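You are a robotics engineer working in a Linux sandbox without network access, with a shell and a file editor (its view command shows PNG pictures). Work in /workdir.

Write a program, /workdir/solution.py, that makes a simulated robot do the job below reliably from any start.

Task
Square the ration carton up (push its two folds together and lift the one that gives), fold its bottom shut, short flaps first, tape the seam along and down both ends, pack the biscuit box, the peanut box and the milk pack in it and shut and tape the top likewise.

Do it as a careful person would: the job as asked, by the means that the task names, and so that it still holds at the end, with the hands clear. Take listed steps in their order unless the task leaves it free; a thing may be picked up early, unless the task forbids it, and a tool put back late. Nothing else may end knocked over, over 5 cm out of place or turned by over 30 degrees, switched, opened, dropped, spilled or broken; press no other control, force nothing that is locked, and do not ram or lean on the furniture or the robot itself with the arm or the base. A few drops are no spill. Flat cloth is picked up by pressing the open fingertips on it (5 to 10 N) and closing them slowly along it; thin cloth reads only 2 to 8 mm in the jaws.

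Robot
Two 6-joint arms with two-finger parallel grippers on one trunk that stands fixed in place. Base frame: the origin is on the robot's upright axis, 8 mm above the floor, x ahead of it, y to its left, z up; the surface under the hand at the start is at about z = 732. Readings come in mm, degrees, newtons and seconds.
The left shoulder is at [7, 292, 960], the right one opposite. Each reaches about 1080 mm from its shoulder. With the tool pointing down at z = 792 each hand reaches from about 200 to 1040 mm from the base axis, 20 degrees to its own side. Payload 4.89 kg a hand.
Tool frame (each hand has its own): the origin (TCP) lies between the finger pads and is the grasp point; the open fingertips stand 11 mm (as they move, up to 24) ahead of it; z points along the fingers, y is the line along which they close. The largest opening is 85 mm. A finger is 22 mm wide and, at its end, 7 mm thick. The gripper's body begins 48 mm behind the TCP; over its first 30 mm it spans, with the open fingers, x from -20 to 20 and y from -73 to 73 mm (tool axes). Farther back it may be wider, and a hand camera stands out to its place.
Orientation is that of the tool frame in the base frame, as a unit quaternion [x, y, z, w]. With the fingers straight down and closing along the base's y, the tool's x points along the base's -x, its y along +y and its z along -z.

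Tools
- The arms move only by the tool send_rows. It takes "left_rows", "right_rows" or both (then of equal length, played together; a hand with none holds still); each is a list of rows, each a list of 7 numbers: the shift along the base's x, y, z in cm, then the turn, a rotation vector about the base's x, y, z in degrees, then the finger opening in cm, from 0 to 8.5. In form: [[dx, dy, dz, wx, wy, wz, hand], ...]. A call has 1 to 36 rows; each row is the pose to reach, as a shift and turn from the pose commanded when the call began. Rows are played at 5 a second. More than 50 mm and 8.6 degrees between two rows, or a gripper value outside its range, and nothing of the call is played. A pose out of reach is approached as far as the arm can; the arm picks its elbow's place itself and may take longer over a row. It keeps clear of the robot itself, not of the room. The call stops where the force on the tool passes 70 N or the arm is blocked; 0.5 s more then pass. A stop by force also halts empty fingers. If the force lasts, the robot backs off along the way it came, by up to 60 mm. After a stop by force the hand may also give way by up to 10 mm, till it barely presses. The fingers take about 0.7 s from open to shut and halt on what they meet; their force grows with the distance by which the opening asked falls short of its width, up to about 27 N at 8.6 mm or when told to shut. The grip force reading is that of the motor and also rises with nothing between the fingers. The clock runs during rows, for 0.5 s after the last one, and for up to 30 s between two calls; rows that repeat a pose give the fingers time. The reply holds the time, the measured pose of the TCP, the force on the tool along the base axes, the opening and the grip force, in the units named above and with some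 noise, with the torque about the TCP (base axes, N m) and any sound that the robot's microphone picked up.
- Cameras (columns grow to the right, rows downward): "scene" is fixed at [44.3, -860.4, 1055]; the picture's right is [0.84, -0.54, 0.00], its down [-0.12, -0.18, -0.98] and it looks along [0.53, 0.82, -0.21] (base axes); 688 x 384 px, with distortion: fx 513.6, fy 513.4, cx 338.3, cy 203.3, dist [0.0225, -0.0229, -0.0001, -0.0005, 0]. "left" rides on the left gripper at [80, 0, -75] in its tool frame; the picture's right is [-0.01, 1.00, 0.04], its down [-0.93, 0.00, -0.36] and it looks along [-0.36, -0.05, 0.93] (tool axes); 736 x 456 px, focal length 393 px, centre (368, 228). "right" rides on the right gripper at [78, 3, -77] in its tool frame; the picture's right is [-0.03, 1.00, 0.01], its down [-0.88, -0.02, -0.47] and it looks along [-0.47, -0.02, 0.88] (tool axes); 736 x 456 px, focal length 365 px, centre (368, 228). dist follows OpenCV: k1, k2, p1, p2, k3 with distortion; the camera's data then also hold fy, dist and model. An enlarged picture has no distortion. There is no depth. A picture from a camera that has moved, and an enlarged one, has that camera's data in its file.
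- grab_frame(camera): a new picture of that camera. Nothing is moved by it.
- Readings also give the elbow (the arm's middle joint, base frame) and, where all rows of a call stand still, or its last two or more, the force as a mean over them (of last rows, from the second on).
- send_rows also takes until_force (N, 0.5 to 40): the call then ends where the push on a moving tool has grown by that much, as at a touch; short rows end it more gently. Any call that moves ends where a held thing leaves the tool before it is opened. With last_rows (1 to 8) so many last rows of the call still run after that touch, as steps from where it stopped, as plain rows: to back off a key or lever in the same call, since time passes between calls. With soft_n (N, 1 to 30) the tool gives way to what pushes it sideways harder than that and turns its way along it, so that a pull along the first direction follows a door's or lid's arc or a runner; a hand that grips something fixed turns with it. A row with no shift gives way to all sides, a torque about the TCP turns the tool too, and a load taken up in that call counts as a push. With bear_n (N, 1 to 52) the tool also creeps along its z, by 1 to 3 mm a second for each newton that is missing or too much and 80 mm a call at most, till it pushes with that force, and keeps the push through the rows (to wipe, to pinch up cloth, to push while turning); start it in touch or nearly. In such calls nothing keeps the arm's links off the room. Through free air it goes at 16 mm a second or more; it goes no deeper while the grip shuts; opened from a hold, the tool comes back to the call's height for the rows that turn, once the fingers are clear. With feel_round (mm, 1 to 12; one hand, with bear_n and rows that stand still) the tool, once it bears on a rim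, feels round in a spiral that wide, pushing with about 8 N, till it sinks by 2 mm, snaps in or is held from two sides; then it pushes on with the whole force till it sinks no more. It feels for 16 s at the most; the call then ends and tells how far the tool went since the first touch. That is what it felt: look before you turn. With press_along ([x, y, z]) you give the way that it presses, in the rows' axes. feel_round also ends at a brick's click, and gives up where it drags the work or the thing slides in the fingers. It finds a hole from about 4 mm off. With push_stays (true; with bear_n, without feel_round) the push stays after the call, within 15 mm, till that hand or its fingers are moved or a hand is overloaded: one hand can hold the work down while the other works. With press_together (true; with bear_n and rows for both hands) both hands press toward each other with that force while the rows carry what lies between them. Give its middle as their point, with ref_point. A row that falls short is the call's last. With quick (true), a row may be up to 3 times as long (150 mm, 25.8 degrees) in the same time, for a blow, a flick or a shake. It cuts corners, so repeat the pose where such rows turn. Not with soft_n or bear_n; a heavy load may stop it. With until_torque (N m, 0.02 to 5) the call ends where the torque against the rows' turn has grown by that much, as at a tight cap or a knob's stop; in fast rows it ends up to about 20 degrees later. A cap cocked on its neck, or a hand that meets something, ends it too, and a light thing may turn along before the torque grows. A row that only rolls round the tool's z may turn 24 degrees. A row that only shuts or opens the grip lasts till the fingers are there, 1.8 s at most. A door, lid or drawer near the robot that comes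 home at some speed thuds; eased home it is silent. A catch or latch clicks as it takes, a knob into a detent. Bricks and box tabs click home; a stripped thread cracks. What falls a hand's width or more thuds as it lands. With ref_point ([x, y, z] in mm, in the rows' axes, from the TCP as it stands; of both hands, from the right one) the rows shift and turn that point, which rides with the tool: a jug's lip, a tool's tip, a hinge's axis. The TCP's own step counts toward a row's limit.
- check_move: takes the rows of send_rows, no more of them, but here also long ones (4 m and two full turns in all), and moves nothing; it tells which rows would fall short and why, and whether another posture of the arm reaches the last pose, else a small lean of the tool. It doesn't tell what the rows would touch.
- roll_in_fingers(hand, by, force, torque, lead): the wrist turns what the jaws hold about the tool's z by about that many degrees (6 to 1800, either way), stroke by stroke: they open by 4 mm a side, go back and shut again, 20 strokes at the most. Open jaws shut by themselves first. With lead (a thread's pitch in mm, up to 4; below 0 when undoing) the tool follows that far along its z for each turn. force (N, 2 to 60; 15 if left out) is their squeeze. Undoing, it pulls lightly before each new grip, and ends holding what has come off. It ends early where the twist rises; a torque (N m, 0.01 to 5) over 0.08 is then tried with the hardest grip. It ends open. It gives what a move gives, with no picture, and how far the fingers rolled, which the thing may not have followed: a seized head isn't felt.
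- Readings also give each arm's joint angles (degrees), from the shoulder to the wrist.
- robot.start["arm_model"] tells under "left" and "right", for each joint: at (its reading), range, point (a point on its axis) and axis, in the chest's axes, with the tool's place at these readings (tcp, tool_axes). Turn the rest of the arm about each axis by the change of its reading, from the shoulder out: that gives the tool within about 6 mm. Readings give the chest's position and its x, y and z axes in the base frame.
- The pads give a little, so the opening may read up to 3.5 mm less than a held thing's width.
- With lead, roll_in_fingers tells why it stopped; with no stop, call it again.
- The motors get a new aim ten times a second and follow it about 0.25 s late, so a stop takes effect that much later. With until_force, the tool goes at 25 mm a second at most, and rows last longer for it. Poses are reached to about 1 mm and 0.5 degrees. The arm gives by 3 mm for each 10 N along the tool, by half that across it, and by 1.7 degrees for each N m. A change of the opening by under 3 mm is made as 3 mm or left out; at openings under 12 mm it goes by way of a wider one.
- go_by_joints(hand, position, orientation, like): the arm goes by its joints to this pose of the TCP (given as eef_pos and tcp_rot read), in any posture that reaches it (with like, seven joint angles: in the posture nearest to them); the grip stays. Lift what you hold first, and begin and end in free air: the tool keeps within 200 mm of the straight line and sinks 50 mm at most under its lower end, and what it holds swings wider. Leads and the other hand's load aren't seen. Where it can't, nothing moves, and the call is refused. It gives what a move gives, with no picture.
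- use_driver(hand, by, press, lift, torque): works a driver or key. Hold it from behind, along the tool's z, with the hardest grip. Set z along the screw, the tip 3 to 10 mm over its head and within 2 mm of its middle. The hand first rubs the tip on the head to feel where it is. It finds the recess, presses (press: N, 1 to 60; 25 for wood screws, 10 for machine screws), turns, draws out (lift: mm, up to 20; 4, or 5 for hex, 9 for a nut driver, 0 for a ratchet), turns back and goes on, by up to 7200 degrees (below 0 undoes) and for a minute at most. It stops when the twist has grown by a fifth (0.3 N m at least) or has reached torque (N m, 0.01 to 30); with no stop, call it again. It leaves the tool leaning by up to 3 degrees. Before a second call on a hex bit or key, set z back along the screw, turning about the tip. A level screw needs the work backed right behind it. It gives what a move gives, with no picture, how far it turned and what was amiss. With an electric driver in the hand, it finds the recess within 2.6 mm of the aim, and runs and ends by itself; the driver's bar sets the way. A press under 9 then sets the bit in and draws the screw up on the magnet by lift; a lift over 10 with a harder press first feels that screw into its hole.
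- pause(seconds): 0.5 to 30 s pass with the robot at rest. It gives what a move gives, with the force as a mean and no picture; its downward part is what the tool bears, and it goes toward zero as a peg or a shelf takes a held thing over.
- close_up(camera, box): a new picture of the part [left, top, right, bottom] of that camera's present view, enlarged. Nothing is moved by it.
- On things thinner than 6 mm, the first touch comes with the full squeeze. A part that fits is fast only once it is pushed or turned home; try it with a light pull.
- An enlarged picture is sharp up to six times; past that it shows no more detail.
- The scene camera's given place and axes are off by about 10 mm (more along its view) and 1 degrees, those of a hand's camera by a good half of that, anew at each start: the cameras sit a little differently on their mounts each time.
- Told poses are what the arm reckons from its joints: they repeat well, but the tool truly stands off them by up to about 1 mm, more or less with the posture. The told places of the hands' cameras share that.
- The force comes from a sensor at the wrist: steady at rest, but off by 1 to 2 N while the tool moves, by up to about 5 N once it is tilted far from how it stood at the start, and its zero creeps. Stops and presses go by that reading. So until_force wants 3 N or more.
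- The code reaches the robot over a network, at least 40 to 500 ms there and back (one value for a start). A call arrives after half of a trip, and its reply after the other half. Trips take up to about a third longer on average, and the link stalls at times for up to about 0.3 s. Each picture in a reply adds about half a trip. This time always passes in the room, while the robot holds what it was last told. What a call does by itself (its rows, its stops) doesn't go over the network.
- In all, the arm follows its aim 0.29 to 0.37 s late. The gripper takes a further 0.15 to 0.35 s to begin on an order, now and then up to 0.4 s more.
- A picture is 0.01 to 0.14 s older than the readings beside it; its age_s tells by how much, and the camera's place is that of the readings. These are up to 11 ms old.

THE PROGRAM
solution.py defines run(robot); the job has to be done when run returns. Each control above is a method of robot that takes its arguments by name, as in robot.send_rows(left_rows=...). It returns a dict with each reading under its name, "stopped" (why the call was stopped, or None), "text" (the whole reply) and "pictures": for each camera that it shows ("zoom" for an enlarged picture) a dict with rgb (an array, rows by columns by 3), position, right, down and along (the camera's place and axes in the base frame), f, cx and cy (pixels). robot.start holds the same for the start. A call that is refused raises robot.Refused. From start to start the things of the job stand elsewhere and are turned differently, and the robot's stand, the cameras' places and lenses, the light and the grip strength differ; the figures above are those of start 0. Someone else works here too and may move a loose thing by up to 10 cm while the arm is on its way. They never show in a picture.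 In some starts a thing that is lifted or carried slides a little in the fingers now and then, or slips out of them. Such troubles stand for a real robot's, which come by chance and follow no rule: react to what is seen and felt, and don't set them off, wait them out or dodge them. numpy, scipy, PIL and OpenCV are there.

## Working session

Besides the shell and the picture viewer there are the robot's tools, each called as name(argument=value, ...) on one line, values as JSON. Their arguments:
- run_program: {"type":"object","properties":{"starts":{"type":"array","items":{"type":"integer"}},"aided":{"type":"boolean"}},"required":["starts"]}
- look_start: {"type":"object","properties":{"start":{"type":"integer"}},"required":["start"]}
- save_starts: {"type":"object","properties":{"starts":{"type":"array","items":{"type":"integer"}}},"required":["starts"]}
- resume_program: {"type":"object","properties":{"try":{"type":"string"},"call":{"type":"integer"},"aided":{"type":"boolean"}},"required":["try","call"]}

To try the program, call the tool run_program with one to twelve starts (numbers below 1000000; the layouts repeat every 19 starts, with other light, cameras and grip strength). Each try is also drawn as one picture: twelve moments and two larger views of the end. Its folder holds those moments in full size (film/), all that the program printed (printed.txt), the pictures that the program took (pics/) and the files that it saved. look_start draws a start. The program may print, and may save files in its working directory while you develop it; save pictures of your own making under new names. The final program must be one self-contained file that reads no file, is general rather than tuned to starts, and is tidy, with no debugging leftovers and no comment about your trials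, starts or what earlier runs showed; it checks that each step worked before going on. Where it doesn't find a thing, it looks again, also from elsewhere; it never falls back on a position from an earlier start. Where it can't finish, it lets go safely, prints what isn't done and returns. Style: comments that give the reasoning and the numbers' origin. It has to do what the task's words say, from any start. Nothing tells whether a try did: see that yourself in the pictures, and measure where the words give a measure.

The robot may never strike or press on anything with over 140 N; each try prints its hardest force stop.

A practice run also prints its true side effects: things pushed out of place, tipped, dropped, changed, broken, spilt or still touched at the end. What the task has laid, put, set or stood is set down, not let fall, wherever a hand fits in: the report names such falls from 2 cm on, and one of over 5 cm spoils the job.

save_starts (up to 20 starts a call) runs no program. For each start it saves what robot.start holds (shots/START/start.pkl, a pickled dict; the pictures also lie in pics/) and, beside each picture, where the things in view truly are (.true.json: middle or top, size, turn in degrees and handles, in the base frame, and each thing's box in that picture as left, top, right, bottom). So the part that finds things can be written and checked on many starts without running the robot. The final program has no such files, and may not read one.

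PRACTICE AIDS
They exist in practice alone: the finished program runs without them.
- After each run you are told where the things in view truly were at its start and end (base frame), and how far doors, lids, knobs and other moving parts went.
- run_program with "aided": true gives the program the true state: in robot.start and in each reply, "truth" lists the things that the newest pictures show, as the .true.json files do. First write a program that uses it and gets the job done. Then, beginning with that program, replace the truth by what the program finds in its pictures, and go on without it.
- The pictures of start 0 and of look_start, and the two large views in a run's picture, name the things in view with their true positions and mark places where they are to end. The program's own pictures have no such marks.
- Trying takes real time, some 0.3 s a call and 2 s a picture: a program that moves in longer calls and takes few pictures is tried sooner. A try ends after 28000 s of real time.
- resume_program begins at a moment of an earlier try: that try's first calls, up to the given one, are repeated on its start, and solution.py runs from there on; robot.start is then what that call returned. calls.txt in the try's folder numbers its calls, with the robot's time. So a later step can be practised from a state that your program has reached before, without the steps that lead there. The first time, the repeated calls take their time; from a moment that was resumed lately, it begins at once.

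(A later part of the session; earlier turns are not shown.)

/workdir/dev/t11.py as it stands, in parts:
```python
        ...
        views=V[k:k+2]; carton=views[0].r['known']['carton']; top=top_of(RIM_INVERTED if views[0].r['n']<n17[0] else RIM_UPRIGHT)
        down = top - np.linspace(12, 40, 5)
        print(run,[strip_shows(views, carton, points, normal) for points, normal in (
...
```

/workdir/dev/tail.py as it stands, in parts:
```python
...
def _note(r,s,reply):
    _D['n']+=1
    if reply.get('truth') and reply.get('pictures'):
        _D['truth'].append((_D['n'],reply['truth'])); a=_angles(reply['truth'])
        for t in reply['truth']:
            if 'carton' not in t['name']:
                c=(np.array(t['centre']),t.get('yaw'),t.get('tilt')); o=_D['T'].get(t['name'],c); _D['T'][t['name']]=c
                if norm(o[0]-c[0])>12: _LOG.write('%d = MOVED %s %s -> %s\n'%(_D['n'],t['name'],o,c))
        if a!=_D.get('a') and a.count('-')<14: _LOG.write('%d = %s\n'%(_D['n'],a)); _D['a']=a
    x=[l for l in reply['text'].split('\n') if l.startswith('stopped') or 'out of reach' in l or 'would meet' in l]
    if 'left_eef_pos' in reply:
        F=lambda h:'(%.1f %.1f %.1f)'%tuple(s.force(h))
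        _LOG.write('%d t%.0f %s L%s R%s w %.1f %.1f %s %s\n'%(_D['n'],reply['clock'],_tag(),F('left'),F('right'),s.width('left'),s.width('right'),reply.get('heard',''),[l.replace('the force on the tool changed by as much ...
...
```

run_program(starts=[1,2,4,5,6,7,8,12], aided=true)

```text
start 1: the program ran to its end; ended at 1447 s after 611 calls; force stops 0; side effects: none; picture: runs/037_start1/film.png
truly, at the start (base frame, mm): ration carton middle [738.0, -180.0, 745.0], turned -101.0 degrees; biscuit box middle [773.0, 168.0, 763.0], turned 63.0 degrees; ration carton inside top [690.0, -171.0, 816.0], turned -101.0 degrees; peanut box middle [739.0, 0.0, 760.0], turned 74.0 degrees; milk pack middle [610.0, 94.0, 790.0], turned -119.0 degrees; ration carton back bottom flap middle [623.0, -301.0, 753.0], turned to 0.0 degrees (shut 90.0, open 0.0); ration carton right bottom flap middle [620.0, -336.0, 747.0], turned to -0.0 degrees (shut 90.0, open 0.0); ration carton front bottom flap middle [649.0, -163.0, 745.0], turned to 0.0 degrees (shut 90.0, open 0.0); ration carton left bottom flap middle [659.0, -130.0, 751.0], turned to 0.0 degrees (shut 90.0, open 0.0); ration carton back wall middle [713.0, -318.0, 753.0], turned to 178.0 degrees (shut 90.0, open 0.0); ration carton left wall middle [745.0, -146.0, 751.0], turned to 2.0 degrees (shut 90.0, open 0.0); ration carton back top flap middle [802.0, -335.0, 753.0], turned to 0.0 degrees (shut 90.0, open 0.0); ration carton front top flap middle [828.0, -197.0, 745.0], turned to 0.0 degrees (shut 90.0, open 0.0); ration carton left top flap middle [831.0, -162.0, 751.0], turned to 0.0 degrees (shut 90.0, open 0.0)
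truly, at the end (base frame, mm): ration carton middle [703.0, -102.0, 800.0], turned -14.0 degrees
truly, parts that move: ration carton back bottom flap turns from 90 (shut) to 0 (open) degrees: 0 at the start, -0.4 to 90.3 on the way, 90 at the end; ration carton right bottom flap turns from 90 (shut) to 0 (open) degrees: -0 at the start, -0 to 146.7 on the way, 89.7 at the end; ration carton front bottom flap turns from 90 (shut) to 0 (open) degrees: 0 at the start, -0.9 to 90.3 on the way, 90 at the end; ration carton left bottom flap turns from 90 (shut) to 0 (open) degrees: 0 at the start, 0 to 144.7 on the way, 89.7 at the end; ration carton back wall turns from 90 (shut) to 0 (open) degrees: 178 at the start, 45.4 to 178 on the way, 92.5 at the end; ration carton left wall turns from 90 (shut) to 0 (open) degrees: 2 at the start, 2 to 134.6 on the way, 87.5 at the end; ration carton back top flap turns from 90 (shut) to 0 (open) degrees: 0 at the start, -88.8 to 90.3 on the way, 90.3 at the end; ration carton front top flap turns from 90 (shut) to 0 (open) degrees: 0 at the start, -87.6 to 90.3 on the way, 90.3 at the end
Letting go, because tape is missing on the seam.
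Letting go, because the peanut box was not gripped.
Letting go, because tape is missing on the seam.
Letting go, because tape is missing on the seam.
Letting go, because tape is missing on the seam.
Letting go, because tape is missing on the seam.
Not done: tape the top; take the hands away
real 2136

start 2: the program ran to its end; ended at 781 s after 335 calls; force stops 0; side effects: none; picture: runs/037_start2/film.png
truly, at the start (base frame, mm): ration carton middle [646.0, -164.0, 744.0], turned -23.0 degrees; biscuit box middle [537.0, 94.0, 761.0], turned 79.0 degrees; ration carton inside top [627.0, -210.0, 816.0], turned -23.0 degrees; peanut box middle [704.0, 208.0, 758.0], turned -176.0 degrees; milk pack middle [670.0, 80.0, 788.0], turned -14.0 degrees; ration carton left bottom flap middle [580.0, -231.0, 750.0], turned to 0.0 degrees (shut 90.0, open 0.0); ration carton front bottom flap middle [611.0, -248.0, 744.0], turned to 0.0 degrees (shut 90.0, open 0.0); red tape gun middle [649.0, -475.0, 771.0], turned -25.0 degrees; ration carton left wall middle [614.0, -150.0, 750.0], turned to 2.0 degrees (shut 90.0, open 0.0); ration carton back bottom flap middle [741.0, -302.0, 753.0], turned to 0.0 degrees (shut 90.0, open 0.0); ration carton left top flap middle [647.0, -70.0, 750.0], turned to 0.0 degrees (shut 90.0, open 0.0); ration carton right bottom flap middle [774.0, -312.0, 746.0], turned to -0.0 degrees (shut 90.0, open 0.0); ration carton front top flap middle [681.0, -79.0, 744.0], turned to 0.0 degrees (shut 90.0, open 0.0); ration carton back wall middle [776.0, -217.0, 753.0], turned to 178.0 degrees (shut 90.0, open 0.0)
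truly, at the end (base frame, mm): ration carton middle [640.0, -185.0, 869.0], turned -9.0 degrees; biscuit box middle [537.0, 94.0, 761.0], turned 79.0 degrees; ration carton inside top [651.0, -115.0, 918.0], turned -9.0 degrees; peanut box middle [704.0, 208.0, 758.0], turned -176.0 degrees; milk pack middle [670.0, 80.0, 788.0], turned -14.0 degrees
truly, parts that move: ration carton left bottom flap turns from 90 (shut) to 0 (open) degrees: 0 at the start, 0 to 146.9 on the way, 90 at the end; ration carton front bottom flap turns from 90 (shut) to 0 (open) degrees: 0 at the start, -1.5 to 90.3 on the way, 90.3 at the end; ration carton left wall turns from 90 (shut) to 0 (open) degrees: 2 at the start, 2 to 135 on the way, 87.6 at the end; ration carton back bottom flap turns from 90 (shut) to 0 (open) degrees: 0 at the start, -1.5 to 90.3 on the way, 90.3 at the end; ration carton left top flap turns from 90 (shut) to 0 (open) degrees: 0 at the start, 0 to 0.4 on the way, 0.3 at the end; ration carton right bottom flap turns from 90 (shut) to 0 (open) degrees: -0 at the start, -0.1 to 144.5 on the way, 90 at the end; ration carton front top flap turns from 90 (shut) to 0 (open) degrees: 0 at the start, 0 to 0.9 on the way, 0.1 at the end; ration carton back wall turns from 90 (shut) to 0 (open) degrees: 178 at the start, 45 to 178 on the way, 92.4 at the end
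Letting go, because tape is missing on the seam.
Letting go, because tape is missing on the far end.
Letting go, because tape is missing on the far end.
Letting go, because tape is missing on the far end.
Not done: tape the bottom; tip the carton onto its end; set it upright; slide it clear of the goods; open its top; pack the biscuit box; pack the peanut box; pack the milk pack; slide the carton back; fold the top's short flaps; fold the top's long flaps; tape the top; take the hands away
real 1190

start 4: the program ran to its end; ended at 1497 s after 644 calls; force stops 0; side effects: none; picture: runs/037_start4/film.png
truly, at the start (base frame, mm): ration carton middle [665.0, -163.0, 743.0], turned -117.0 degrees; biscuit box middle [578.0, 8.0, 762.0], turned 9.0 degrees; ration carton inside top [621.0, -141.0, 815.0], turned -117.0 degrees; peanut box middle [635.0, 165.0, 759.0], turned 126.0 degrees; milk pack middle [809.0, 79.0, 789.0], turned 66.0 degrees; ration carton right top flap middle [665.0, -359.0, 745.0], turned to -0.0 degrees (shut 90.0, open 0.0); ration carton back top flap middle [684.0, -329.0, 752.0], turned to 0.0 degrees (shut 90.0, open 0.0); red tape gun middle [657.0, -584.0, 770.0], turned 63.0 degrees; ration carton back wall middle [603.0, -288.0, 752.0], turned to 178.0 degrees (shut 90.0, open 0.0); ration carton back bottom flap middle [521.0, -247.0, 752.0], turned to 0.0 degrees (shut 90.0, open 0.0); ration carton front top flap middle [747.0, -204.0, 743.0], turned to 0.0 degrees (shut 90.0, open 0.0); ration carton left top flap middle [759.0, -171.0, 749.0], turned to 0.0 degrees (shut 90.0, open 0.0); ration carton left bottom flap middle [603.0, -93.0, 749.0], turned to 0.0 degrees (shut 90.0, open 0.0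); ration carton left wall middle [681.0, -132.0, 749.0], turned to 2.0 degrees (shut 90.0, open 0.0); ration carton front bottom flap middle [584.0, -122.0, 743.0], turned to 0.0 degrees (shut 90.0, open 0.0); leaflet middle [990.0, -264.0, 874.0], turned -92.0 degrees
truly, at the end (base frame, mm): ration carton middle [681.0, -77.0, 799.0], turned -12.0 degrees; red tape gun middle [656.0, -581.0, 770.0], turned 64.0 degrees
truly, parts that move: ration carton right top flap turns from 90 (shut) to 0 (open) degrees: -0 at the start, -0 to 145.6 on the way, 90 at the end; ration carton back top flap turns from 90 (shut) to 0 (open) degrees: 0 at the start, -88.9 to 90.4 on the way, 90.3 at the end; ration carton back wall turns from 90 (shut) to 0 (open) degrees: 178 at the start, 45 to 178 on the way, 92.6 at the end; ration carton back bottom flap turns from 90 (shut) to 0 (open) degrees: 0 at the start, 0 to 90.3 on the way, 90 at the end; ration carton front top flap turns from 90 (shut) to 0 (open) degrees: 0 at the start, -87.8 to 90.3 on the way, 90.3 at the end; ration carton left top flap turns from 90 (shut) to 0 (open) degrees: 0 at the start, -0.5 to 146.4 on the way, 90 at the end; ration carton left bottom flap turns from 90 (shut) to 0 (open) degrees: 0 at the start, 0 to 146.5 on the way, 89.7 at the end; ration carton left wall turns from 90 (shut) to 0 (open) degrees: 2 at the start, 2 to 135 on the way, 87.4 at the end
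Letting go, because tape is missing on the seam.
Letting go, because tape is missing on the seam.
Letting go, because tape is missing on the seam.
Letting go, because tape is missing on the seam.
Letting go, because tape is missing on the seam.
Letting go, because tape is missing on the seam.
Not done: tape the top; take the hands away
real 2253

start 5: the program ran to its end; ended at 538 s after 269 calls; force stops 0; side effects: none; picture: runs/037_start5/film.png
truly, at the start (base frame, mm): ration carton middle [781.0, -180.0, 746.0], turned -98.0 degrees; biscuit box middle [741.0, 51.0, 766.0], turned 26.0 degrees; ration carton inside top [732.0, -173.0, 818.0], turned -98.0 degrees; peanut box middle [741.0, 138.0, 762.0], turned 30.0 degrees; milk pack middle [588.0, 161.0, 792.0], turned -180.0 degrees; ration carton back bottom flap middle [671.0, -306.0, 755.0], turned to 0.0 degrees (shut 90.0, open 0.0); ration carton right bottom flap middle [670.0, -341.0, 748.0], turned to -0.0 degrees (shut 90.0, open 0.0); ration carton left bottom flap middle [699.0, -133.0, 752.0], turned to 0.0 degrees (shut 90.0, open 0.0); ration carton back wall middle [761.0, -319.0, 755.0], turned to 178.0 degrees (shut 90.0, open 0.0); ration carton front bottom flap middle [690.0, -167.0, 746.0], turned to 0.0 degrees (shut 90.0, open 0.0)
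truly, at the end (base frame, mm): ration carton middle [722.0, -281.0, 801.0], turned 162.0 degrees; biscuit box middle [741.0, 51.0, 766.0], turned 26.0 degrees; peanut box middle [741.0, 138.0, 762.0], turned 30.0 degrees; milk pack middle [588.0, 161.0, 792.0], turned -180.0 degrees
truly, parts that move: ration carton back bottom flap turns from 90 (shut) to 0 (open) degrees: 0 at the start, -1.4 to 90.3 on the way, 90.2 at the end; ration carton right bottom flap turns from 90 (shut) to 0 (open) degrees: -0 at the start, -0 to 144.1 on the way, 89.9 at the end; ration carton left bottom flap turns from 90 (shut) to 0 (open) degrees: 0 at the start, 0 to 147.8 on the way, 89.9 at the end; ration carton back wall turns from 90 (shut) to 0 (open) degrees: 178 at the start, 45 to 178 on the way, 92.6 at the end; ration carton front bottom flap turns from 90 (shut) to 0 (open) degrees: 0 at the start, -0.9 to 90.3 on the way, 90.2 at the end; ration carton left wall turns from 90 (shut) to 0 (open) degrees: 2 at the start, 2 to 135 on the way, 87.4 at the end; ration carton back top flap turns from 90 (shut) to 0 (open) degrees: 0 at the start, -87.4 to 2 on the way, -41.3 at the end; ration carton left top flap turns from 90 (shut) to 0 (open) degrees: 0 at the start, 0 to 0 on the way, 0 at the end
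Letting go, because there is no free way for the arms.
Letting go, because there is no free way for the arms.
Letting go, because the fingers came down on the biscuit box.
Letting go, because the carton does not look as it should.
Not done: pack the biscuit box; pack the peanut box; pack the milk pack; slide the carton back; fold the top's short flaps; fold the top's long flaps; tape the top; take the hands away
real 862

start 6: the program ran to its end; ended at 880 s after 359 calls; force stops 0; side effects: none; picture: runs/037_start6/film.png
truly, at the start (base frame, mm): ration carton middle [741.0, -181.0, 737.0], turned -106.0 degrees; biscuit box middle [849.0, 151.0, 756.0], turned -143.0 degrees; ration carton inside top [694.0, -167.0, 809.0], turned -106.0 degrees; peanut box middle [710.0, 21.0, 752.0], turned -140.0 degrees; milk pack middle [733.0, 185.0, 779.0], turned 35.0 degrees; ration carton back bottom flap middle [614.0, -289.0, 746.0], turned to 0.0 degrees (shut 90.0, open 0.0); ration carton right bottom flap middle [608.0, -324.0, 739.0], turned to -0.0 degrees (shut 90.0, open 0.0); ration carton back wall middle [702.0, -315.0, 746.0], turned to 178.0 degrees (shut 90.0, open 0.0); ration carton left bottom flap middle [667.0, -123.0, 743.0], turned to 0.0 degrees (shut 90.0, open 0.0); ration carton front bottom flap middle [653.0, -155.0, 737.0], turned to 0.0 degrees (shut 90.0, open 0.0)
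truly, at the end (base frame, mm): ration carton middle [738.0, -102.0, 793.0], turned -10.0 degrees
truly, parts that move: ration carton back bottom flap turns from 90 (shut) to 0 (open) degrees: 0 at the start, 0 to 90.3 on the way, 90 at the end; ration carton right bottom flap turns from 90 (shut) to 0 (open) degrees: -0 at the start, -0 to 146.5 on the way, 89.7 at the end; ration carton back wall turns from 90 (shut) to 0 (open) degrees: 178 at the start, 45 to 178 on the way, 92 at the end; ration carton left bottom flap turns from 90 (shut) to 0 (open) degrees: 0 at the start, 0 to 146.2 on the way, 89.7 at the end; ration carton front bottom flap turns from 90 (shut) to 0 (open) degrees: 0 at the start, 0 to 90.3 on the way, 90 at the end; ration carton left wall turns from 90 (shut) to 0 (open) degrees: 2 at the start, 2 to 135 on the way, 88 at the end; ration carton back top flap turns from 90 (shut) to 0 (open) degrees: 0 at the start, -87.6 to 90.3 on the way, 90.3 at the end; ration carton right wall turns from 90 (shut) to 0 (open) degrees: 2 at the start, 2 to 135 on the way, 88 at the end
real 1353

start 7: the program ran to its end; ended at 864 s after 420 calls; force stops 0; side effects: wj milk broken; picture: runs/037_start7/film.png
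truly, at the start (base frame, mm): ration carton middle [699.0, -213.0, 737.0], turned -121.0 degrees; biscuit box middle [608.0, 204.0, 755.0], turned -91.0 degrees; ration carton inside top [657.0, -187.0, 809.0], turned -121.0 degrees; peanut box middle [828.0, -49.0, 752.0], turned -117.0 degrees; milk pack middle [709.0, -28.0, 786.0], turned 4.0 degrees; ration carton back wall middle [627.0, -333.0, 746.0], turned to 178.0 degrees (shut 90.0, open 0.0); ration carton back bottom flap middle [549.0, -286.0, 746.0], turned to 0.0 degrees (shut 90.0, open 0.0); ration carton right bottom flap middle [534.0, -318.0, 739.0], turned to -0.0 degrees (shut 90.0, open 0.0); ration carton back top flap middle [706.0, -380.0, 746.0], turned to 0.0 degrees (shut 90.0, open 0.0); ration carton front bottom flap middle [621.0, -166.0, 737.0], turned to 0.0 degrees (shut 90.0, open 0.0); ration carton left wall middle [717.0, -183.0, 743.0], turned to 2.0 degrees (shut 90.0, open 0.0); ration carton front top flap middle [778.0, -260.0, 737.0], turned to 0.0 degrees (shut 90.0, open 0.0); ration carton left bottom flap middle [642.0, -138.0, 743.0], turned to 0.0 degrees (shut 90.0, open 0.0); ration carton left top flap middle [792.0, -228.0, 743.0], turned to 0.0 degrees (shut 90.0, open 0.0)
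truly, at the end (base frame, mm): ration carton middle [628.0, -55.0, 792.0], turned 171.0 degrees; biscuit box middle [578.0, 26.0, 763.0], turned -99.0 degrees; ration carton inside top [640.0, 16.0, 743.0], turned 171.0 degrees; peanut box middle [688.0, 9.0, 760.0], turned -98.0 degrees; milk pack middle [725.0, 109.0, 780.0], turned -6.0 degrees; ration carton right top flap middle [531.0, 33.0, 880.0], turned to 0.4 degrees (shut 90.0, open 0.0); ration carton back top flap middle [650.0, 115.0, 871.0], turned to -51.2 degrees (shut 90.0, open 0.0)
truly, parts that move: ration carton back wall turns from 90 (shut) to 0 (open) degrees: 178 at the start, 45 to 178 on the way, 92.6 at the end; ration carton back bottom flap turns from 90 (shut) to 0 (open) degrees: 0 at the start, -0.1 to 90.3 on the way, 90.2 at the end; ration carton right bottom flap turns from 90 (shut) to 0 (open) degrees: -0 at the start, -0 to 145.3 on the way, 89.9 at the end; ration carton back top flap turns from 90 (shut) to 0 (open) degrees: 0 at the start, -87.6 to 1.8 on the way, -51.2 at the end; ration carton front bottom flap turns from 90 (shut) to 0 (open) degrees: 0 at the start, 0 to 90.3 on the way, 90.2 at the end; ration carton left wall turns from 90 (shut) to 0 (open) degrees: 2 at the start, 2 to 135 on the way, 87.4 at the end; ration carton front top flap turns from 90 (shut) to 0 (open) degrees: 0 at the start, -88.2 to 0.5 on the way, -51.4 at the end; ration carton left bottom flap turns from 90 (shut) to 0 (open) degrees: 0 at the start, 0 to 145.8 on the way, 89.9 at the end
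Letting go, because tape is missing on the seam.
Letting go, because the fingers came down on the biscuit box.
Letting go, because an arm did not reach its pose.
Letting go, because an arm did not reach its pose.
Letting go, because an arm did not reach its pose.
Letting go, because an arm did not reach its pose.
Not done: pack the milk pack; slide the carton back; fold the top's short flaps; fold the top's long flaps; tape the top; take the hands away
real 1267

start 8: the program ran to its end; ended at 741 s after 331 calls; force stops 0; side effects: none; picture: runs/037_start8/film.png
truly, at the start (base frame, mm): biscuit box middle [295.0, 42.0, 760.0], turned 102.0 degrees; ration carton inside top [287.0, -179.0, 814.0], turned -62.0 degrees; peanut box middle [484.0, -13.0, 757.0], turned 70.0 degrees; milk pack middle [392.0, 218.0, 792.0], turned 155.0 degrees; red tape gun middle [538.0, -613.0, 770.0], turned 19.0 degrees; ration carton right top flap middle [491.0, -269.0, 745.0], turned to -0.0 degrees (shut 90.0, open 0.0); ration carton back top flap middle [477.0, -236.0, 751.0], turned to 0.0 degrees (shut 90.0, open 0.0); ration carton right wall middle [414.0, -310.0, 745.0], turned to 2.0 degrees (shut 90.0, open 0.0); leaflet middle [729.0, -161.0, 873.0], turned -72.0 degrees; ration carton back wall middle [397.0, -279.0, 751.0], turned to 178.0 degrees (shut 90.0, open 0.0); ration carton right bottom flap middle [336.0, -352.0, 745.0], turned to -0.0 degrees (shut 90.0, open 0.0); ration carton left top flap middle [391.0, -84.0, 749.0], turned to 0.0 degrees (shut 90.0, open 0.0); ration carton back bottom flap middle [316.0, -322.0, 751.0], turned to 0.0 degrees (shut 90.0, open 0.0); ration carton left wall middle [314.0, -125.0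, 749.0], turned to 2.0 degrees (shut 90.0, open 0.0)
truly, at the end (base frame, mm): ration carton middle [340.0, -52.0, 849.0], turned -52.0 degrees; biscuit box middle [295.0, 42.0, 760.0], turned 102.0 degrees; peanut box middle [556.0, 54.0, 757.0], turned 70.0 degrees; red tape gun middle [540.0, -614.0, 770.0], turned 19.0 degrees
truly, parts that move: ration carton right top flap turns from 90 (shut) to 0 (open) degrees: -0 at the start, -0 to 0.1 on the way, 0.1 at the end; ration carton back top flap turns from 90 (shut) to 0 (open) degrees: 0 at the start, -0.1 to 1.4 on the way, 0.9 at the end; ration carton right wall turns from 90 (shut) to 0 (open) degrees: 2 at the start, 2 to 135 on the way, 87.3 at the end; ration carton back wall turns from 90 (shut) to 0 (open) degrees: 178 at the start, 45 to 178 on the way, 92.7 at the end; ration carton right bottom flap turns from 90 (shut) to 0 (open) degrees: -0 at the start, -0 to 147.5 on the way, 90 at the end; ration carton left top flap turns from 90 (shut) to 0 (open) degrees: 0 at the start, 0 to 1.3 on the way, 1.3 at the end; ration carton back bottom flap turns from 90 (shut) to 0 (open) degrees: 0 at the start, 0 to 90.4 on the way, 90.3 at the end; ration carton left wall turns from 90 (shut) to 0 (open) degrees: 2 at the start, 2 to 135 on the way, 87.3 at the end
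Letting go, because the carton did not turn.
Letting go, because the carton did not turn.
Letting go, because an arm did not reach its pose.
Letting go, because an arm did not reach its pose.
Letting go, because an arm did not reach its pose.
Not done: set it upright; slide it clear of the goods; open its top; pack the biscuit box; pack the peanut box; pack the milk pack; slide the carton back; fold the top's short flaps; fold the top's long flaps; tape the top; take the hands away
real 1062

start 12: the program ran to its end; ended at 731 s after 335 calls; force stops 0; side effects: none; picture: runs/037_start12/film.png
truly, at the start (base frame, mm): ration carton middle [509.0, -122.0, 736.0], turned -131.0 degrees; biscuit box middle [447.0, 98.0, 756.0], turned 138.0 degrees; ration carton inside top [471.0, -90.0, 808.0], turned -131.0 degrees; peanut box middle [590.0, 196.0, 752.0], turned -171.0 degrees; milk pack middle [530.0, 24.0, 783.0], turned -23.0 degrees; leaflet middle [760.0, -280.0, 867.0], turned -94.0 degrees; ration carton back top flap middle [486.0, -288.0, 745.0], turned to 0.0 degrees (shut 90.0, open 0.0); ration carton front top flap middle [578.0, -182.0, 736.0], turned to 0.0 degrees (shut 90.0, open 0.0); ration carton left top flap middle [598.0, -153.0, 742.0], turned to 0.0 degrees (shut 90.0, open 0.0); ration carton back wall middle [417.0, -228.0, 745.0], turned to 178.0 degrees (shut 90.0, open 0.0); ration carton left wall middle [532.0, -96.0, 742.0], turned to 2.0 degrees (shut 90.0, open 0.0); ration carton left bottom flap middle [466.0, -38.0, 742.0], turned to 0.0 degrees (shut 90.0, open 0.0); ration carton front bottom flap middle [440.0, -62.0, 736.0], turned to 0.0 degrees (shut 90.0, open 0.0); ration carton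 back bottom flap middle [348.0, -168.0, 745.0], turned to 0.0 degrees (shut 90.0, open 0.0); red tape gun middle [417.0, -499.0, 763.0], turned 14.0 degrees
truly, at the end (base frame, mm): ration carton middle [513.0, -100.0, 861.0], turned -158.0 degrees; biscuit box middle [447.0, 98.0, 756.0], turned 138.0 degrees; ration carton inside top [540.0, -167.0, 910.0], turned -158.0 degrees; peanut box middle [590.0, 196.0, 752.0], turned -171.0 degrees; milk pack middle [530.0, 24.0, 783.0], turned -23.0 degrees; red tape gun middle [425.0, -502.0, 763.0], turned 15.0 degrees
truly, parts that move: ration carton back top flap turns from 90 (shut) to 0 (open) degrees: 0 at the start, 0 to 1.5 on the way, 0.9 at the end; ration carton front top flap turns from 90 (shut) to 0 (open) degrees: 0 at the start, -0.3 to 1.3 on the way, 0.4 at the end; ration carton left top flap turns from 90 (shut) to 0 (open) degrees: 0 at the start, 0 to 0 on the way, 0 at the end; ration carton back wall turns from 90 (shut) to 0 (open) degrees: 178 at the start, 45 to 178 on the way, 92.4 at the end; ration carton left wall turns from 90 (shut) to 0 (open) degrees: 2 at the start, 2 to 135 on the way, 87.6 at the end; ration carton left bottom flap turns from 90 (shut) to 0 (open) degrees: 0 at the start, 0 to 143.8 on the way, 90 at the end; ration carton front bottom flap turns from 90 (shut) to 0 (open) degrees: 0 at the start, 0 to 90.3 on the way, 90.3 at the end; ration carton back bottom flap turns from 90 (shut) to 0 (open) degrees: 0 at the start, -0.1 to 90.4 on the way, 90.3 at the end
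Letting go, because tape is missing on the far end.
Letting go, because tape is missing on the far end.
Letting go, because tape is missing on the far end.
Letting go, because tape is missing on the far end.
Not done: tape the bottom; tip the carton onto its end; set it upright; slide it clear of the goods; open its top; pack the biscuit box; pack the peanut box; pack the milk pack; slide the carton back; fold the top's short flaps; fold the top's long flaps; tape the top; take the hands away
real 1163
```

```bash
cd /workdir; grep -H MOVED runs/037*/log.txt | cut -c1-200; OMP_NUM_THREADS=1 python3 dev/tabs.py 037_start{1,2,4,5,6,7,8,12}
```

```text
runs/037_start1/log.txt:147 = MOVED red tape gun (array([ 700., -557.,  772.]), 31.0, 0) -> (array([ 756., -184., 1170.]), -27.0, 89)
runs/037_start1/log.txt:189 = MOVED red tape gun (array([ 756., -184., 1170.]), -27.0, 89) -> (array([ 701., -556.,  772.]), 31.0, 0)
runs/037_start1/log.txt:201 = MOVED red tape gun (array([ 701., -556.,  772.]), 31.0, 0) -> (array([ 755., -183., 1171.]), -22.0, 89)
runs/037_start1/log.txt:238 = MOVED red tape gun (array([ 755., -183., 1171.]), -22.0, 89) -> (array([ 702., -555.,  772.]), 31.0, 0)
runs/037_start1/log.txt:315 = MOVED biscuit box (array([773., 168., 763.]), 63.0, 0) -> (array([ 674., -243.,  770.]), 74.0, 0)
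runs/037_start1/log.txt:330 = MOVED peanut box (array([739.,   0., 760.]), 74.0, 0) -> (array([822., -22., 760.]), 77.0, 0)
runs/037_start1/log.txt:350 = MOVED peanut box (array([822., -22., 760.]), 77.0, 0) -> (array([ 776., -269.,  767.]), 75.0, 0)
runs/037_start1/log.txt:370 = MOVED milk pack (array([610.,  94., 790.]), -119.0, 0) -> (array([ 726., -256.,  794.]), -105.0, 0)
runs/037_start1/log.txt:380 = MOVED biscuit box (array([ 674., -243.,  770.]), 74.0, 0) -> (array([ 638., -160.,  770.]), 76.0, 0)
runs/037_start1/log.txt:380 = MOVED peanut box (array([ 776., -269.,  767.]), 75.0, 0) -> (array([ 740., -185.,  767.]), 76.0, 0)
runs/037_start1/log.txt:380 = MOVED milk pack (array([ 726., -256.,  794.]), -105.0, 0) -> (array([ 690., -172.,  794.]), -103.0, 0)
runs/037_start1/log.txt:414 = MOVED red tape gun (array([ 702., -555.,  772.]), 31.0, 0) -> (array([ 756., -190., 1102.]), -25.0, 89)
runs/037_start1/log.txt:445 = MOVED red tape gun (array([ 756., -190., 1102.]), -25.0, 89) -> (array([ 703., -556.,  772.]), 31.0, 0)
runs/037_start1/log.txt:469 = MOVED red tape gun (array([ 703., -556.,  772.]), 31.0, 0) -> (array([ 755., -191., 1101.]), -23.0, 89)
runs/037_start1/log.txt:498 = MOVED red tape gun (array([ 755., -191., 1102.]), -23.0, 89) -> (array([ 704., -556.,  772.]), 31.0, 0)
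runs/037_start1/log.txt:522 = MOVED red tape gun (array([ 704., -556.,  772.]), 31.0, 0) -> (array([ 756., -191., 1102.]), -28.0, 89)
runs/037_start1/log.txt:551 = MOVED red tape gun (array([ 756., -191., 1102.]), -28.0, 89) -> (array([ 704., -557.,  772.]), 30.0, 0)
runs/037_start1/log.txt:575 = MOVED red tape gun (array([ 704., -557.,  772.]), 30.0, 0) -> (array([ 756., -192., 1102.]), -33.0, 89)
runs/037_start1/log.txt:604 = MOVED red tape gun (array([ 756., -192., 1102.]), -34.0, 89) -> (array([ 705., -558.,  772.]), 30.0, 0)
runs/037_start12/log.txt:142 = MOVED red tape gun (array([ 417., -499.,  763.]), 14.0, 0) -> (array([ 591., -152., 1165.]), 11.0, 89)
runs/037_start12/log.txt:173 = MOVED red tape gun (array([ 591., -152., 1165.]), 11.0, 89) -> (array([ 419., -500.,  763.]), 15.0, 0)
runs/037_start12/log.txt:196 = MOVED red tape gun (array([ 419., -500.,  763.]), 15.0, 0) -> (array([ 589., -152., 1166.]), 13.0, 89)
runs/037_start12/log.txt:225 = MOVED red tape gun (array([ 589., -152., 1166.]), 13.0, 89) -> (array([ 421., -500.,  763.]), 15.0, 0)
runs/037_start12/log.txt:248 = MOVED red tape gun (array([ 421., -500.,  763.]), 15.0, 0) -> (array([ 588., -150., 1160.]), 24.0, 90)
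runs/037_start12/log.txt:277 = MOVED red tape gun (array([ 588., -150., 1160.]), 24.0, 90) -> (array([ 423., -501.,  763.]), 15.0, 0)
runs/037_start12/log.txt:300 = MOVED red tape gun (array([ 423., -501.,  763.]), 15.0, 0) -> (array([ 587., -153., 1165.]), 14.0, 89)
runs/037_start12/log.txt:329 = MOVED red tape gun (array([ 587., -153., 1165.]), 14.0, 89) -> (array([ 425., -502.,  763.]), 15.0, 0)
runs/037_start2/log.txt:142 = MOVED red tape gun (array([ 649., -475.,  771.]), -25.0, 0) -> (array([ 728., -133., 1171.]), -12.0, 90)
runs/037_start2/log.txt:173 = MOVED red tape gun (array([ 728., -133., 1171.]), -12.0, 90) -> (array([ 651., -476.,  771.]), -26.0, 0)
runs/037_start2/log.txt:196 = MOVED red tape gun (array([ 651., -476.,  771.]), -26.0, 0) -> (array([ 726., -131., 1171.]), -19.0, 89)
runs/037_start2/log.txt:225 = MOVED red tape gun (array([ 726., -131., 1171.]), -18.0, 89) -> (array([ 652., -478.,  771.]), -26.0, 0)
runs/037_start2/log.txt:248 = MOVED red tape gun (array([ 652., -478.,  771.]), -26.0, 0) -> (array([ 723., -130., 1171.]), -12.0, 90)
runs/037_start2/log.txt:277 = MOVED red tape gun (array([ 723., -130., 1171.]), -12.0, 90) -> (array([ 653., -478.,  771.]), -27.0, 0)
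runs/037_start2/log.txt:300 = MOVED red tape gun (array([ 653., -478.,  771.]), -27.0, 0) -> (array([ 723., -129., 1171.]), -11.0, 90)
runs/037_start4/log.txt:143 = MOVED red tape gun (array([ 657., -584.,  770.]), 63.0, 0) -> (array([ 734., -159., 1168.]), 4.0, 91)
runs/037_start4/log.txt:185 = MOVED red tape gun (array([ 734., -159., 1168.]), 4.0, 91) -> (array([ 656., -584.,  770.]), 63.0, 0)
runs/037_start4/log.txt:197 = MOVED red tape gun (array([ 656., -584.,  770.]), 63.0, 0) -> (array([ 733., -157., 1168.]), -1.0, 91)
runs/037_start4/log.txt:237 = MOVED red tape gun (array([ 733., -157., 1168.]), -1.0, 91) -> (array([ 655., -583.,  770.]), 63.0, 0)
runs/037_start4/log.txt:249 = MOVED red tape gun (array([ 655., -583.,  770.]), 63.0, 0) -> (array([ 731., -156., 1169.]), 2.0, 91)
runs/037_start4/log.txt:286 = MOVED red tape gun (array([ 731., -156., 1169.]), 2.0, 91) -> (array([ 655., -582.,  770.]), 64.0, 0)
runs/037_start4/log.txt:363 = MOVED biscuit box (array([578.,   8., 762.]), 9.0, 0) -> (array([ 688., -187.,  770.]), -101.0, 0)
runs/037_start4/log.txt:383 = MOVED peanut box (array([635., 165., 759.]), 126.0, 0) -> (array([ 793., -208.,  766.]), -102.0, 0)
runs/037_start4/log.txt:403 = MOVED milk pack (array([809.,  79., 789.]), 66.0, 0) -> (array([ 743., -195.,  793.]), 79.0, 0)
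runs/037_start4/log.txt:413 = MOVED biscuit box (array([ 689., -187.,  770.]), -101.0, 0) -> (array([ 615., -138.,  770.]), -102.0, 0)
runs/037_start4/log.txt:413 = MOVED peanut box (array([ 793., -208.,  766.]), -102.0, 0) -> (array([ 719., -163.,  766.]), -103.0, 0)
runs/037_start4/log.txt:413 = MOVED milk pack (array([ 743., -195.,  793.]), 79.0, 0) -> (array([ 669., -147.,  793.]), 78.0, 0)
runs/037_start4/log.txt:447 = MOVED red tape gun (array([ 655., -582.,  770.]), 64.0, 0) -> (array([ 735., -163., 1100.]), 8.0, 91)
runs/037_start4/log.txt:478 = MOVED red tape gun (array([ 735., -162., 1100.]), 8.0, 91) -> (array([ 655., -583.,  770.]), 64.0, 0)
runs/037_start4/log.txt:502 = MOVED red tape gun (array([ 655., -583.,  770.]), 64.0, 0) -> (array([ 735., -163., 1099.]), 10.0, 91)
runs/037_start4/log.txt:531 = MOVED red tape gun (array([ 735., -162., 1099.]), 10.0, 91) -> (array([ 656., -582.,  770.]), 64.0, 0)
runs/037_start4/log.txt:555 = MOVED red tape gun (array([ 656., -582.,  770.]), 64.0, 0) -> (array([ 736., -162., 1101.]), -1.0, 91)
runs/037_start4/log.txt:584 = MOVED red tape gun (array([ 736., -163., 1101.]), -1.0, 91) -> (array([ 655., -582.,  770.]), 64.0, 0)
runs/037_start4/log.txt:608 = MOVED red tape gun (array([ 655., -582.,  770.]), 64.0, 0) -> (array([ 736., -163., 1099.]), 2.0, 91)
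runs/037_start4/log.txt:637 = MOVED red tape gun (array([ 736., -163., 1099.]), 2.0, 91) -> (array([ 656., -581.,  770.]), 64.0, 0)
runs/037_start5/log.txt:141 = MOVED red tape gun (array([ 941., -575.,  773.]), 68.0, 0) -> (array([ 773., -120., 1174.]), -11.0, 91)
runs/037_start6/log.txt:149 = MOVED red tape gun (array([ 805., -588.,  764.]), 48.0, 0) -> (array([ 792., -183., 1163.]), -16.0, 90)
runs/037_start6/log.txt:188 = MOVED red tape gun (array([ 792., -183., 1163.]), -16.0, 90) -> (array([ 805., -588.,  764.]), 48.0, 0)
runs/037_start6/log.txt:241 = MOVED biscuit box (array([849., 151., 756.]), -143.0, 0) -> (array([ 674., -163.,  763.]), -100.0, 0)
runs/037_start6/log.txt:261 = MOVED peanut box (array([710.,  21., 752.]), -140.0, 0) -> (array([ 778., -183.,  760.]), -100.0, 0)
runs/037_start6/log.txt:281 = MOVED milk pack (array([733., 185., 779.]), 35.0, 0) -> (array([ 727., -176.,  783.]), 80.0, 0)
runs/037_start6/log.txt:322 = MOVED red tape gun (array([ 805., -588.,  764.]), 48.0, 0) -> (array([ 796., -177., 1091.]), 18.0, 92)
runs/037_start7/log.txt:110 = MOVED milk pack (array([709., -28., 786.]), 4.0, 0) -> (array([723., 111., 786.]), -1.0, 0)
runs/037_start7/log.txt:143 = MOVED red tape gun (array([ 871., -550.,  764.]), 75.0, 0) -> (array([ 705.,   10., 1164.]), -14.0, 90)
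runs/037_start7/log.txt:185 = MOVED red tape gun (array([ 705.,   10., 1164.]), -14.0, 90) -> (array([ 870., -551.,  764.]), 75.0, 0)
runs/037_start7/log.txt:197 = MOVED red tape gun (array([ 870., -551.,  764.]), 75.0, 0) -> (array([ 704.,   17., 1163.]), -19.0, 89)
runs/037_start7/log.txt:290 = MOVED biscuit box (array([608., 204., 755.]), -91.0, 0) -> (array([522., 255., 755.]), -91.0, 0)
runs/037_start7/log.txt:310 = MOVED biscuit box (array([522., 255., 755.]), -91.0, 0) -> (array([578.,  26., 763.]), -99.0, 0)
runs/037_start7/log.txt:330 = MOVED peanut box (array([828., -49., 752.]), -117.0, 0) -> (array([688.,   9., 760.]), -98.0, 0)
runs/037_start8/log.txt:108 = MOVED peanut box (array([484., -13., 757.]), 70.0, 0) -> (array([556.,  54., 757.]), 70.0, 0)
runs/037_start8/log.txt:141 = MOVED red tape gun (array([ 538., -613.,  770.]), 19.0, 0) -> (array([ 484.,  -16., 1172.]), 36.0, 90)
runs/037_start8/log.txt:177 = MOVED red tape gun (array([ 484.,  -16., 1172.]), 36.0, 90) -> (array([ 540., -614.,  770.]), 19.0, 0)
037_start1 ['? mm (-1.00)', '61 mm (1.00)'] ['6.2>5.4 w21.8', '7.3>6.6 w22.6']
037_start1 ['? mm (-1.00)', '61 mm (1.01)'] ['5.7>5.1 w21.8', '7.1>7.2 w22.6']
037_start1 ['? mm (-1.00)', '99 mm (0.87)'] ['7.2>6.1 w22.6', '5.1>5.2 w21.8']
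037_start1 ['? mm (-1.00)', '99 mm (0.93)'] ['6.8>6.2 w22.6', '5.3>5.4 w21.8']
037_start1 ['? mm (-1.00)', '99 mm (0.95)'] ['6.1>5.3 w22.6', '4.6>4.4 w21.8']
037_start1 ['? mm (-1.00)', '99 mm (0.94)'] ['6.2>5.5 w21.8', '4.6>4.9 w21.8']
037_start2 ['27 mm (0.32)', '60 mm (0.62)'] ['6.2>5.5 w22.0', '6.8>7.5 w22.8']
037_start2 ['27 mm (0.29)', '61 mm (0.66)'] ['6.4>5.1 w22.4', '6.7>7.9 w22.4']
037_start2 ['30 mm (0.24)', '61 mm (0.72)'] ['6.4>5.5 w22.0', '6.8>6.7 w22.4']
037_start2 ['29 mm (0.23)', '61 mm (0.68)'] ['6.0>5.0 w22.0', '7.3>7.4 w22.4']
037_start4 ['60 mm (0.36)', '62 mm (0.73)'] ['4.9>3.4 w22.3', '5.4>5.2 w22.8']
037_start4 ['48 mm (0.37)', '63 mm (0.78)'] ['5.5>5.2 w22.3', '6.2>5.1 w23.2']
037_start4 ['53 mm (0.38)', '64 mm (0.70)'] ['6.0>5.3 w22.3', '5.7>4.7 w22.8']
037_start4 ['44 mm (0.36)', '99 mm (0.42)'] ['5.3>4.3 w22.3', '5.4>4.7 w22.3']
037_start4 ['41 mm (0.37)', '99 mm (0.42)'] ['5.5>4.9 w22.3', '4.1>3.8 w22.3']
037_start4 ['51 mm (0.36)', '99 mm (0.42)'] ['5.1>4.3 w22.3', '4.7>5.4 w22.3']
037_start4 ['60 mm (0.32)', '99 mm (0.43)'] ['6.0>5.0 w22.3', '4.1>3.9 w22.3']
037_start5 ['? mm (-1.00)', '61 mm (0.78)'] ['4.9>4.6 w22.0', '6.8>7.0 w22.8']
037_start6 ['? mm (-1.00)', '61 mm (0.62)'] ['6.2>5.1 w22.0', '5.9>7.2 w22.4']
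037_start6 ['? mm (-1.00)', '99 mm (0.59)'] ['5.7>5.5 w22.0', '7.3>9.6 w22.4']
037_start7 ['56 mm (0.39)', '63 mm (0.36)'] ['8.3>5.8 w22.3', '6.3>8.8 w22.3']
037_start7 ['57 mm (0.41)', '63 mm (0.35)'] ['6.1>6.3 w22.3', '6.2>7.6 w22.3']
037_start8 ['60 mm (0.76)', '54 mm (0.33)'] ['6.4>5.1 w22.4', '5.1>5.0 w23.1']
037_start12 ['21 mm (0.16)', '60 mm (0.77)'] ['6.7>5.5 w22.4', '5.7>6.8 w23.2']
037_start12 ['24 mm (0.14)', '60 mm (0.82)'] ['6.3>5.7 w22.4', '4.9>6.0 w22.7']
037_start12 ['40 mm (0.31)', '58 mm (0.89)'] ['5.9>5.6 w22.4', '6.3>5.4 w22.7']
037_start12 ['37 mm (0.26)', '58 mm (0.87)'] ['6.2>5.6 w22.4', '3.3>3.7 w22.1']
```

View /workdir/dev/m.png

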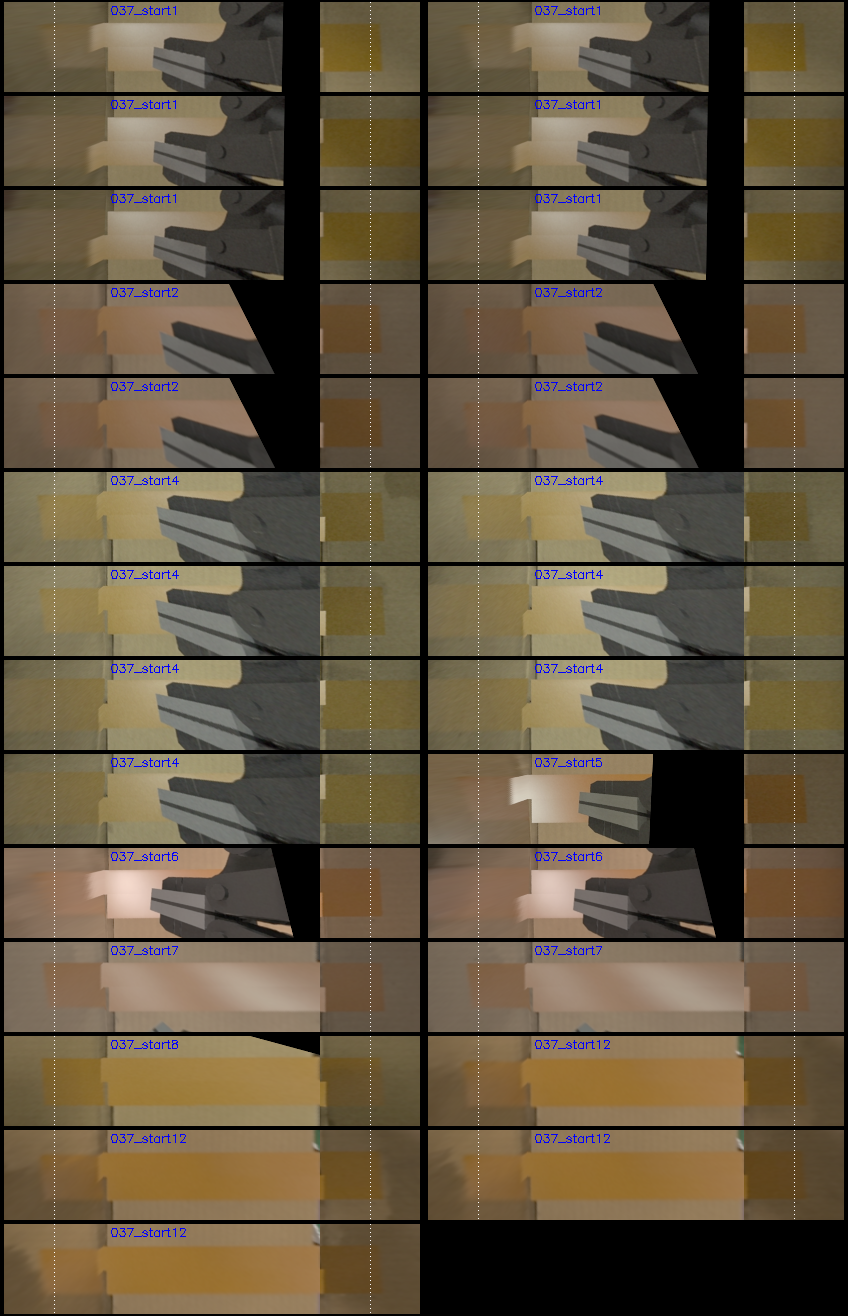

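```bash
cd /workdir && sed -i 's/np.linspace(12, 40, 5)/np.linspace(12, 52, 8)/; s/\[:2\]:$/[:1]:/' dev/t11.py; sed -i "s/if 'carton' not in t\['name'\]:/if 'carton' not in t['name'] and t['centre'][2]<900:/" dev/tail.py; OMP_NUM_THREADS=1 python3 dev/t11.py 037_start{1,2,4,12}; for s in 1 2 4 7 12; do grep -h -E 'tape (seen|heard)' runs/037_start$s/log.txt | sed 's/np.//g; s/_//g; s/.*tape //; s/True/T/g; s/False/F/g' | tr '\n' ' '; echo; done
```

```text
-inf -inf -inf -inf -inf -inf -inf -inf
0.40 0.59 0.68 0.61 0.39 0.34 0.24 0.00 0.00 0.00 0.00 0.00 0.00 0.00 0.00 0.00 0.00 0.00 0.00 0.00
1.04 1.03 0.94 0.90 1.02 1.00 1.03 1.19
037_start1 [None, np.False_, np.True_]
0.36 0.32 0.22 0.15 0.14 0.10 0.10 0.08
0.30 0.24 0.19 0.16 0.00 0.00 0.00 0.00 0.00 0.00 0.00 0.00 0.00 0.00 0.00 0.00 0.00 0.00 0.19 0.26
0.65 0.62 0.57 0.56 0.57 0.57 0.59 0.62
037_start2 [np.True_, np.False_, np.True_]
0.39 0.35 0.38 0.29 0.32 0.29 0.30 0.26
0.34 0.31 0.17 0.14 0.12 0.12 0.00 0.00 0.00 0.00 0.00 0.00 0.00 0.00 0.00 0.04 0.00 0.19 0.41 0.38
0.74 0.68 0.71 0.66 0.66 0.65 0.56 0.54
037_start4 [np.True_, np.False_, np.True_]
0.32 0.15 0.00 0.00 0.00 0.00 0.00 0.00
0.81 0.86 0.88 0.89 0.88 0.89 0.90 0.85 0.86 0.84 0.74 0.67 0.64 0.62 0.55 0.52 1.23 1.23 1.31 1.31
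0.85 0.76 0.72 0.73 0.72 0.72 0.69 0.61
037_start12 [np.False_, np.True_, np.True_]
heard [T, T, T] seen [None, F, T] heard [T, T, T] seen [None, T, T] heard [T, T, T] seen [None, F, T] heard [T, T, T] seen [None, F, T] heard [T, T, T] seen [None, F, T] heard [T, T, T] seen [None, F, T] 
heard [T, T, T] seen [T, F, T] heard [T, T, T] seen [F, F, T] heard [T, T, T] seen [F, F, T] heard [T, T, T] seen [F, F, T] 
heard [T, T, T] seen [T, F, T] heard [T, T, T] seen [T, F, T] heard [T, T, T] seen [T, T, T] heard [T, T, T] seen [T, F, T] heard [T, T, T] seen [T, F, T] heard [T, T, T] seen [T, F, T] heard [T, T, T] seen [T, F, T] 
heard [T, T, T] seen [T, F, T] heard [T, T, T] seen [T, T, T] 
heard [T, T, T] seen [F, T, T] heard [T, T, T] seen [F, T, T] heard [T, T, T] seen [F, T, T] heard [T, T, T] seen [F, T, T] 
```

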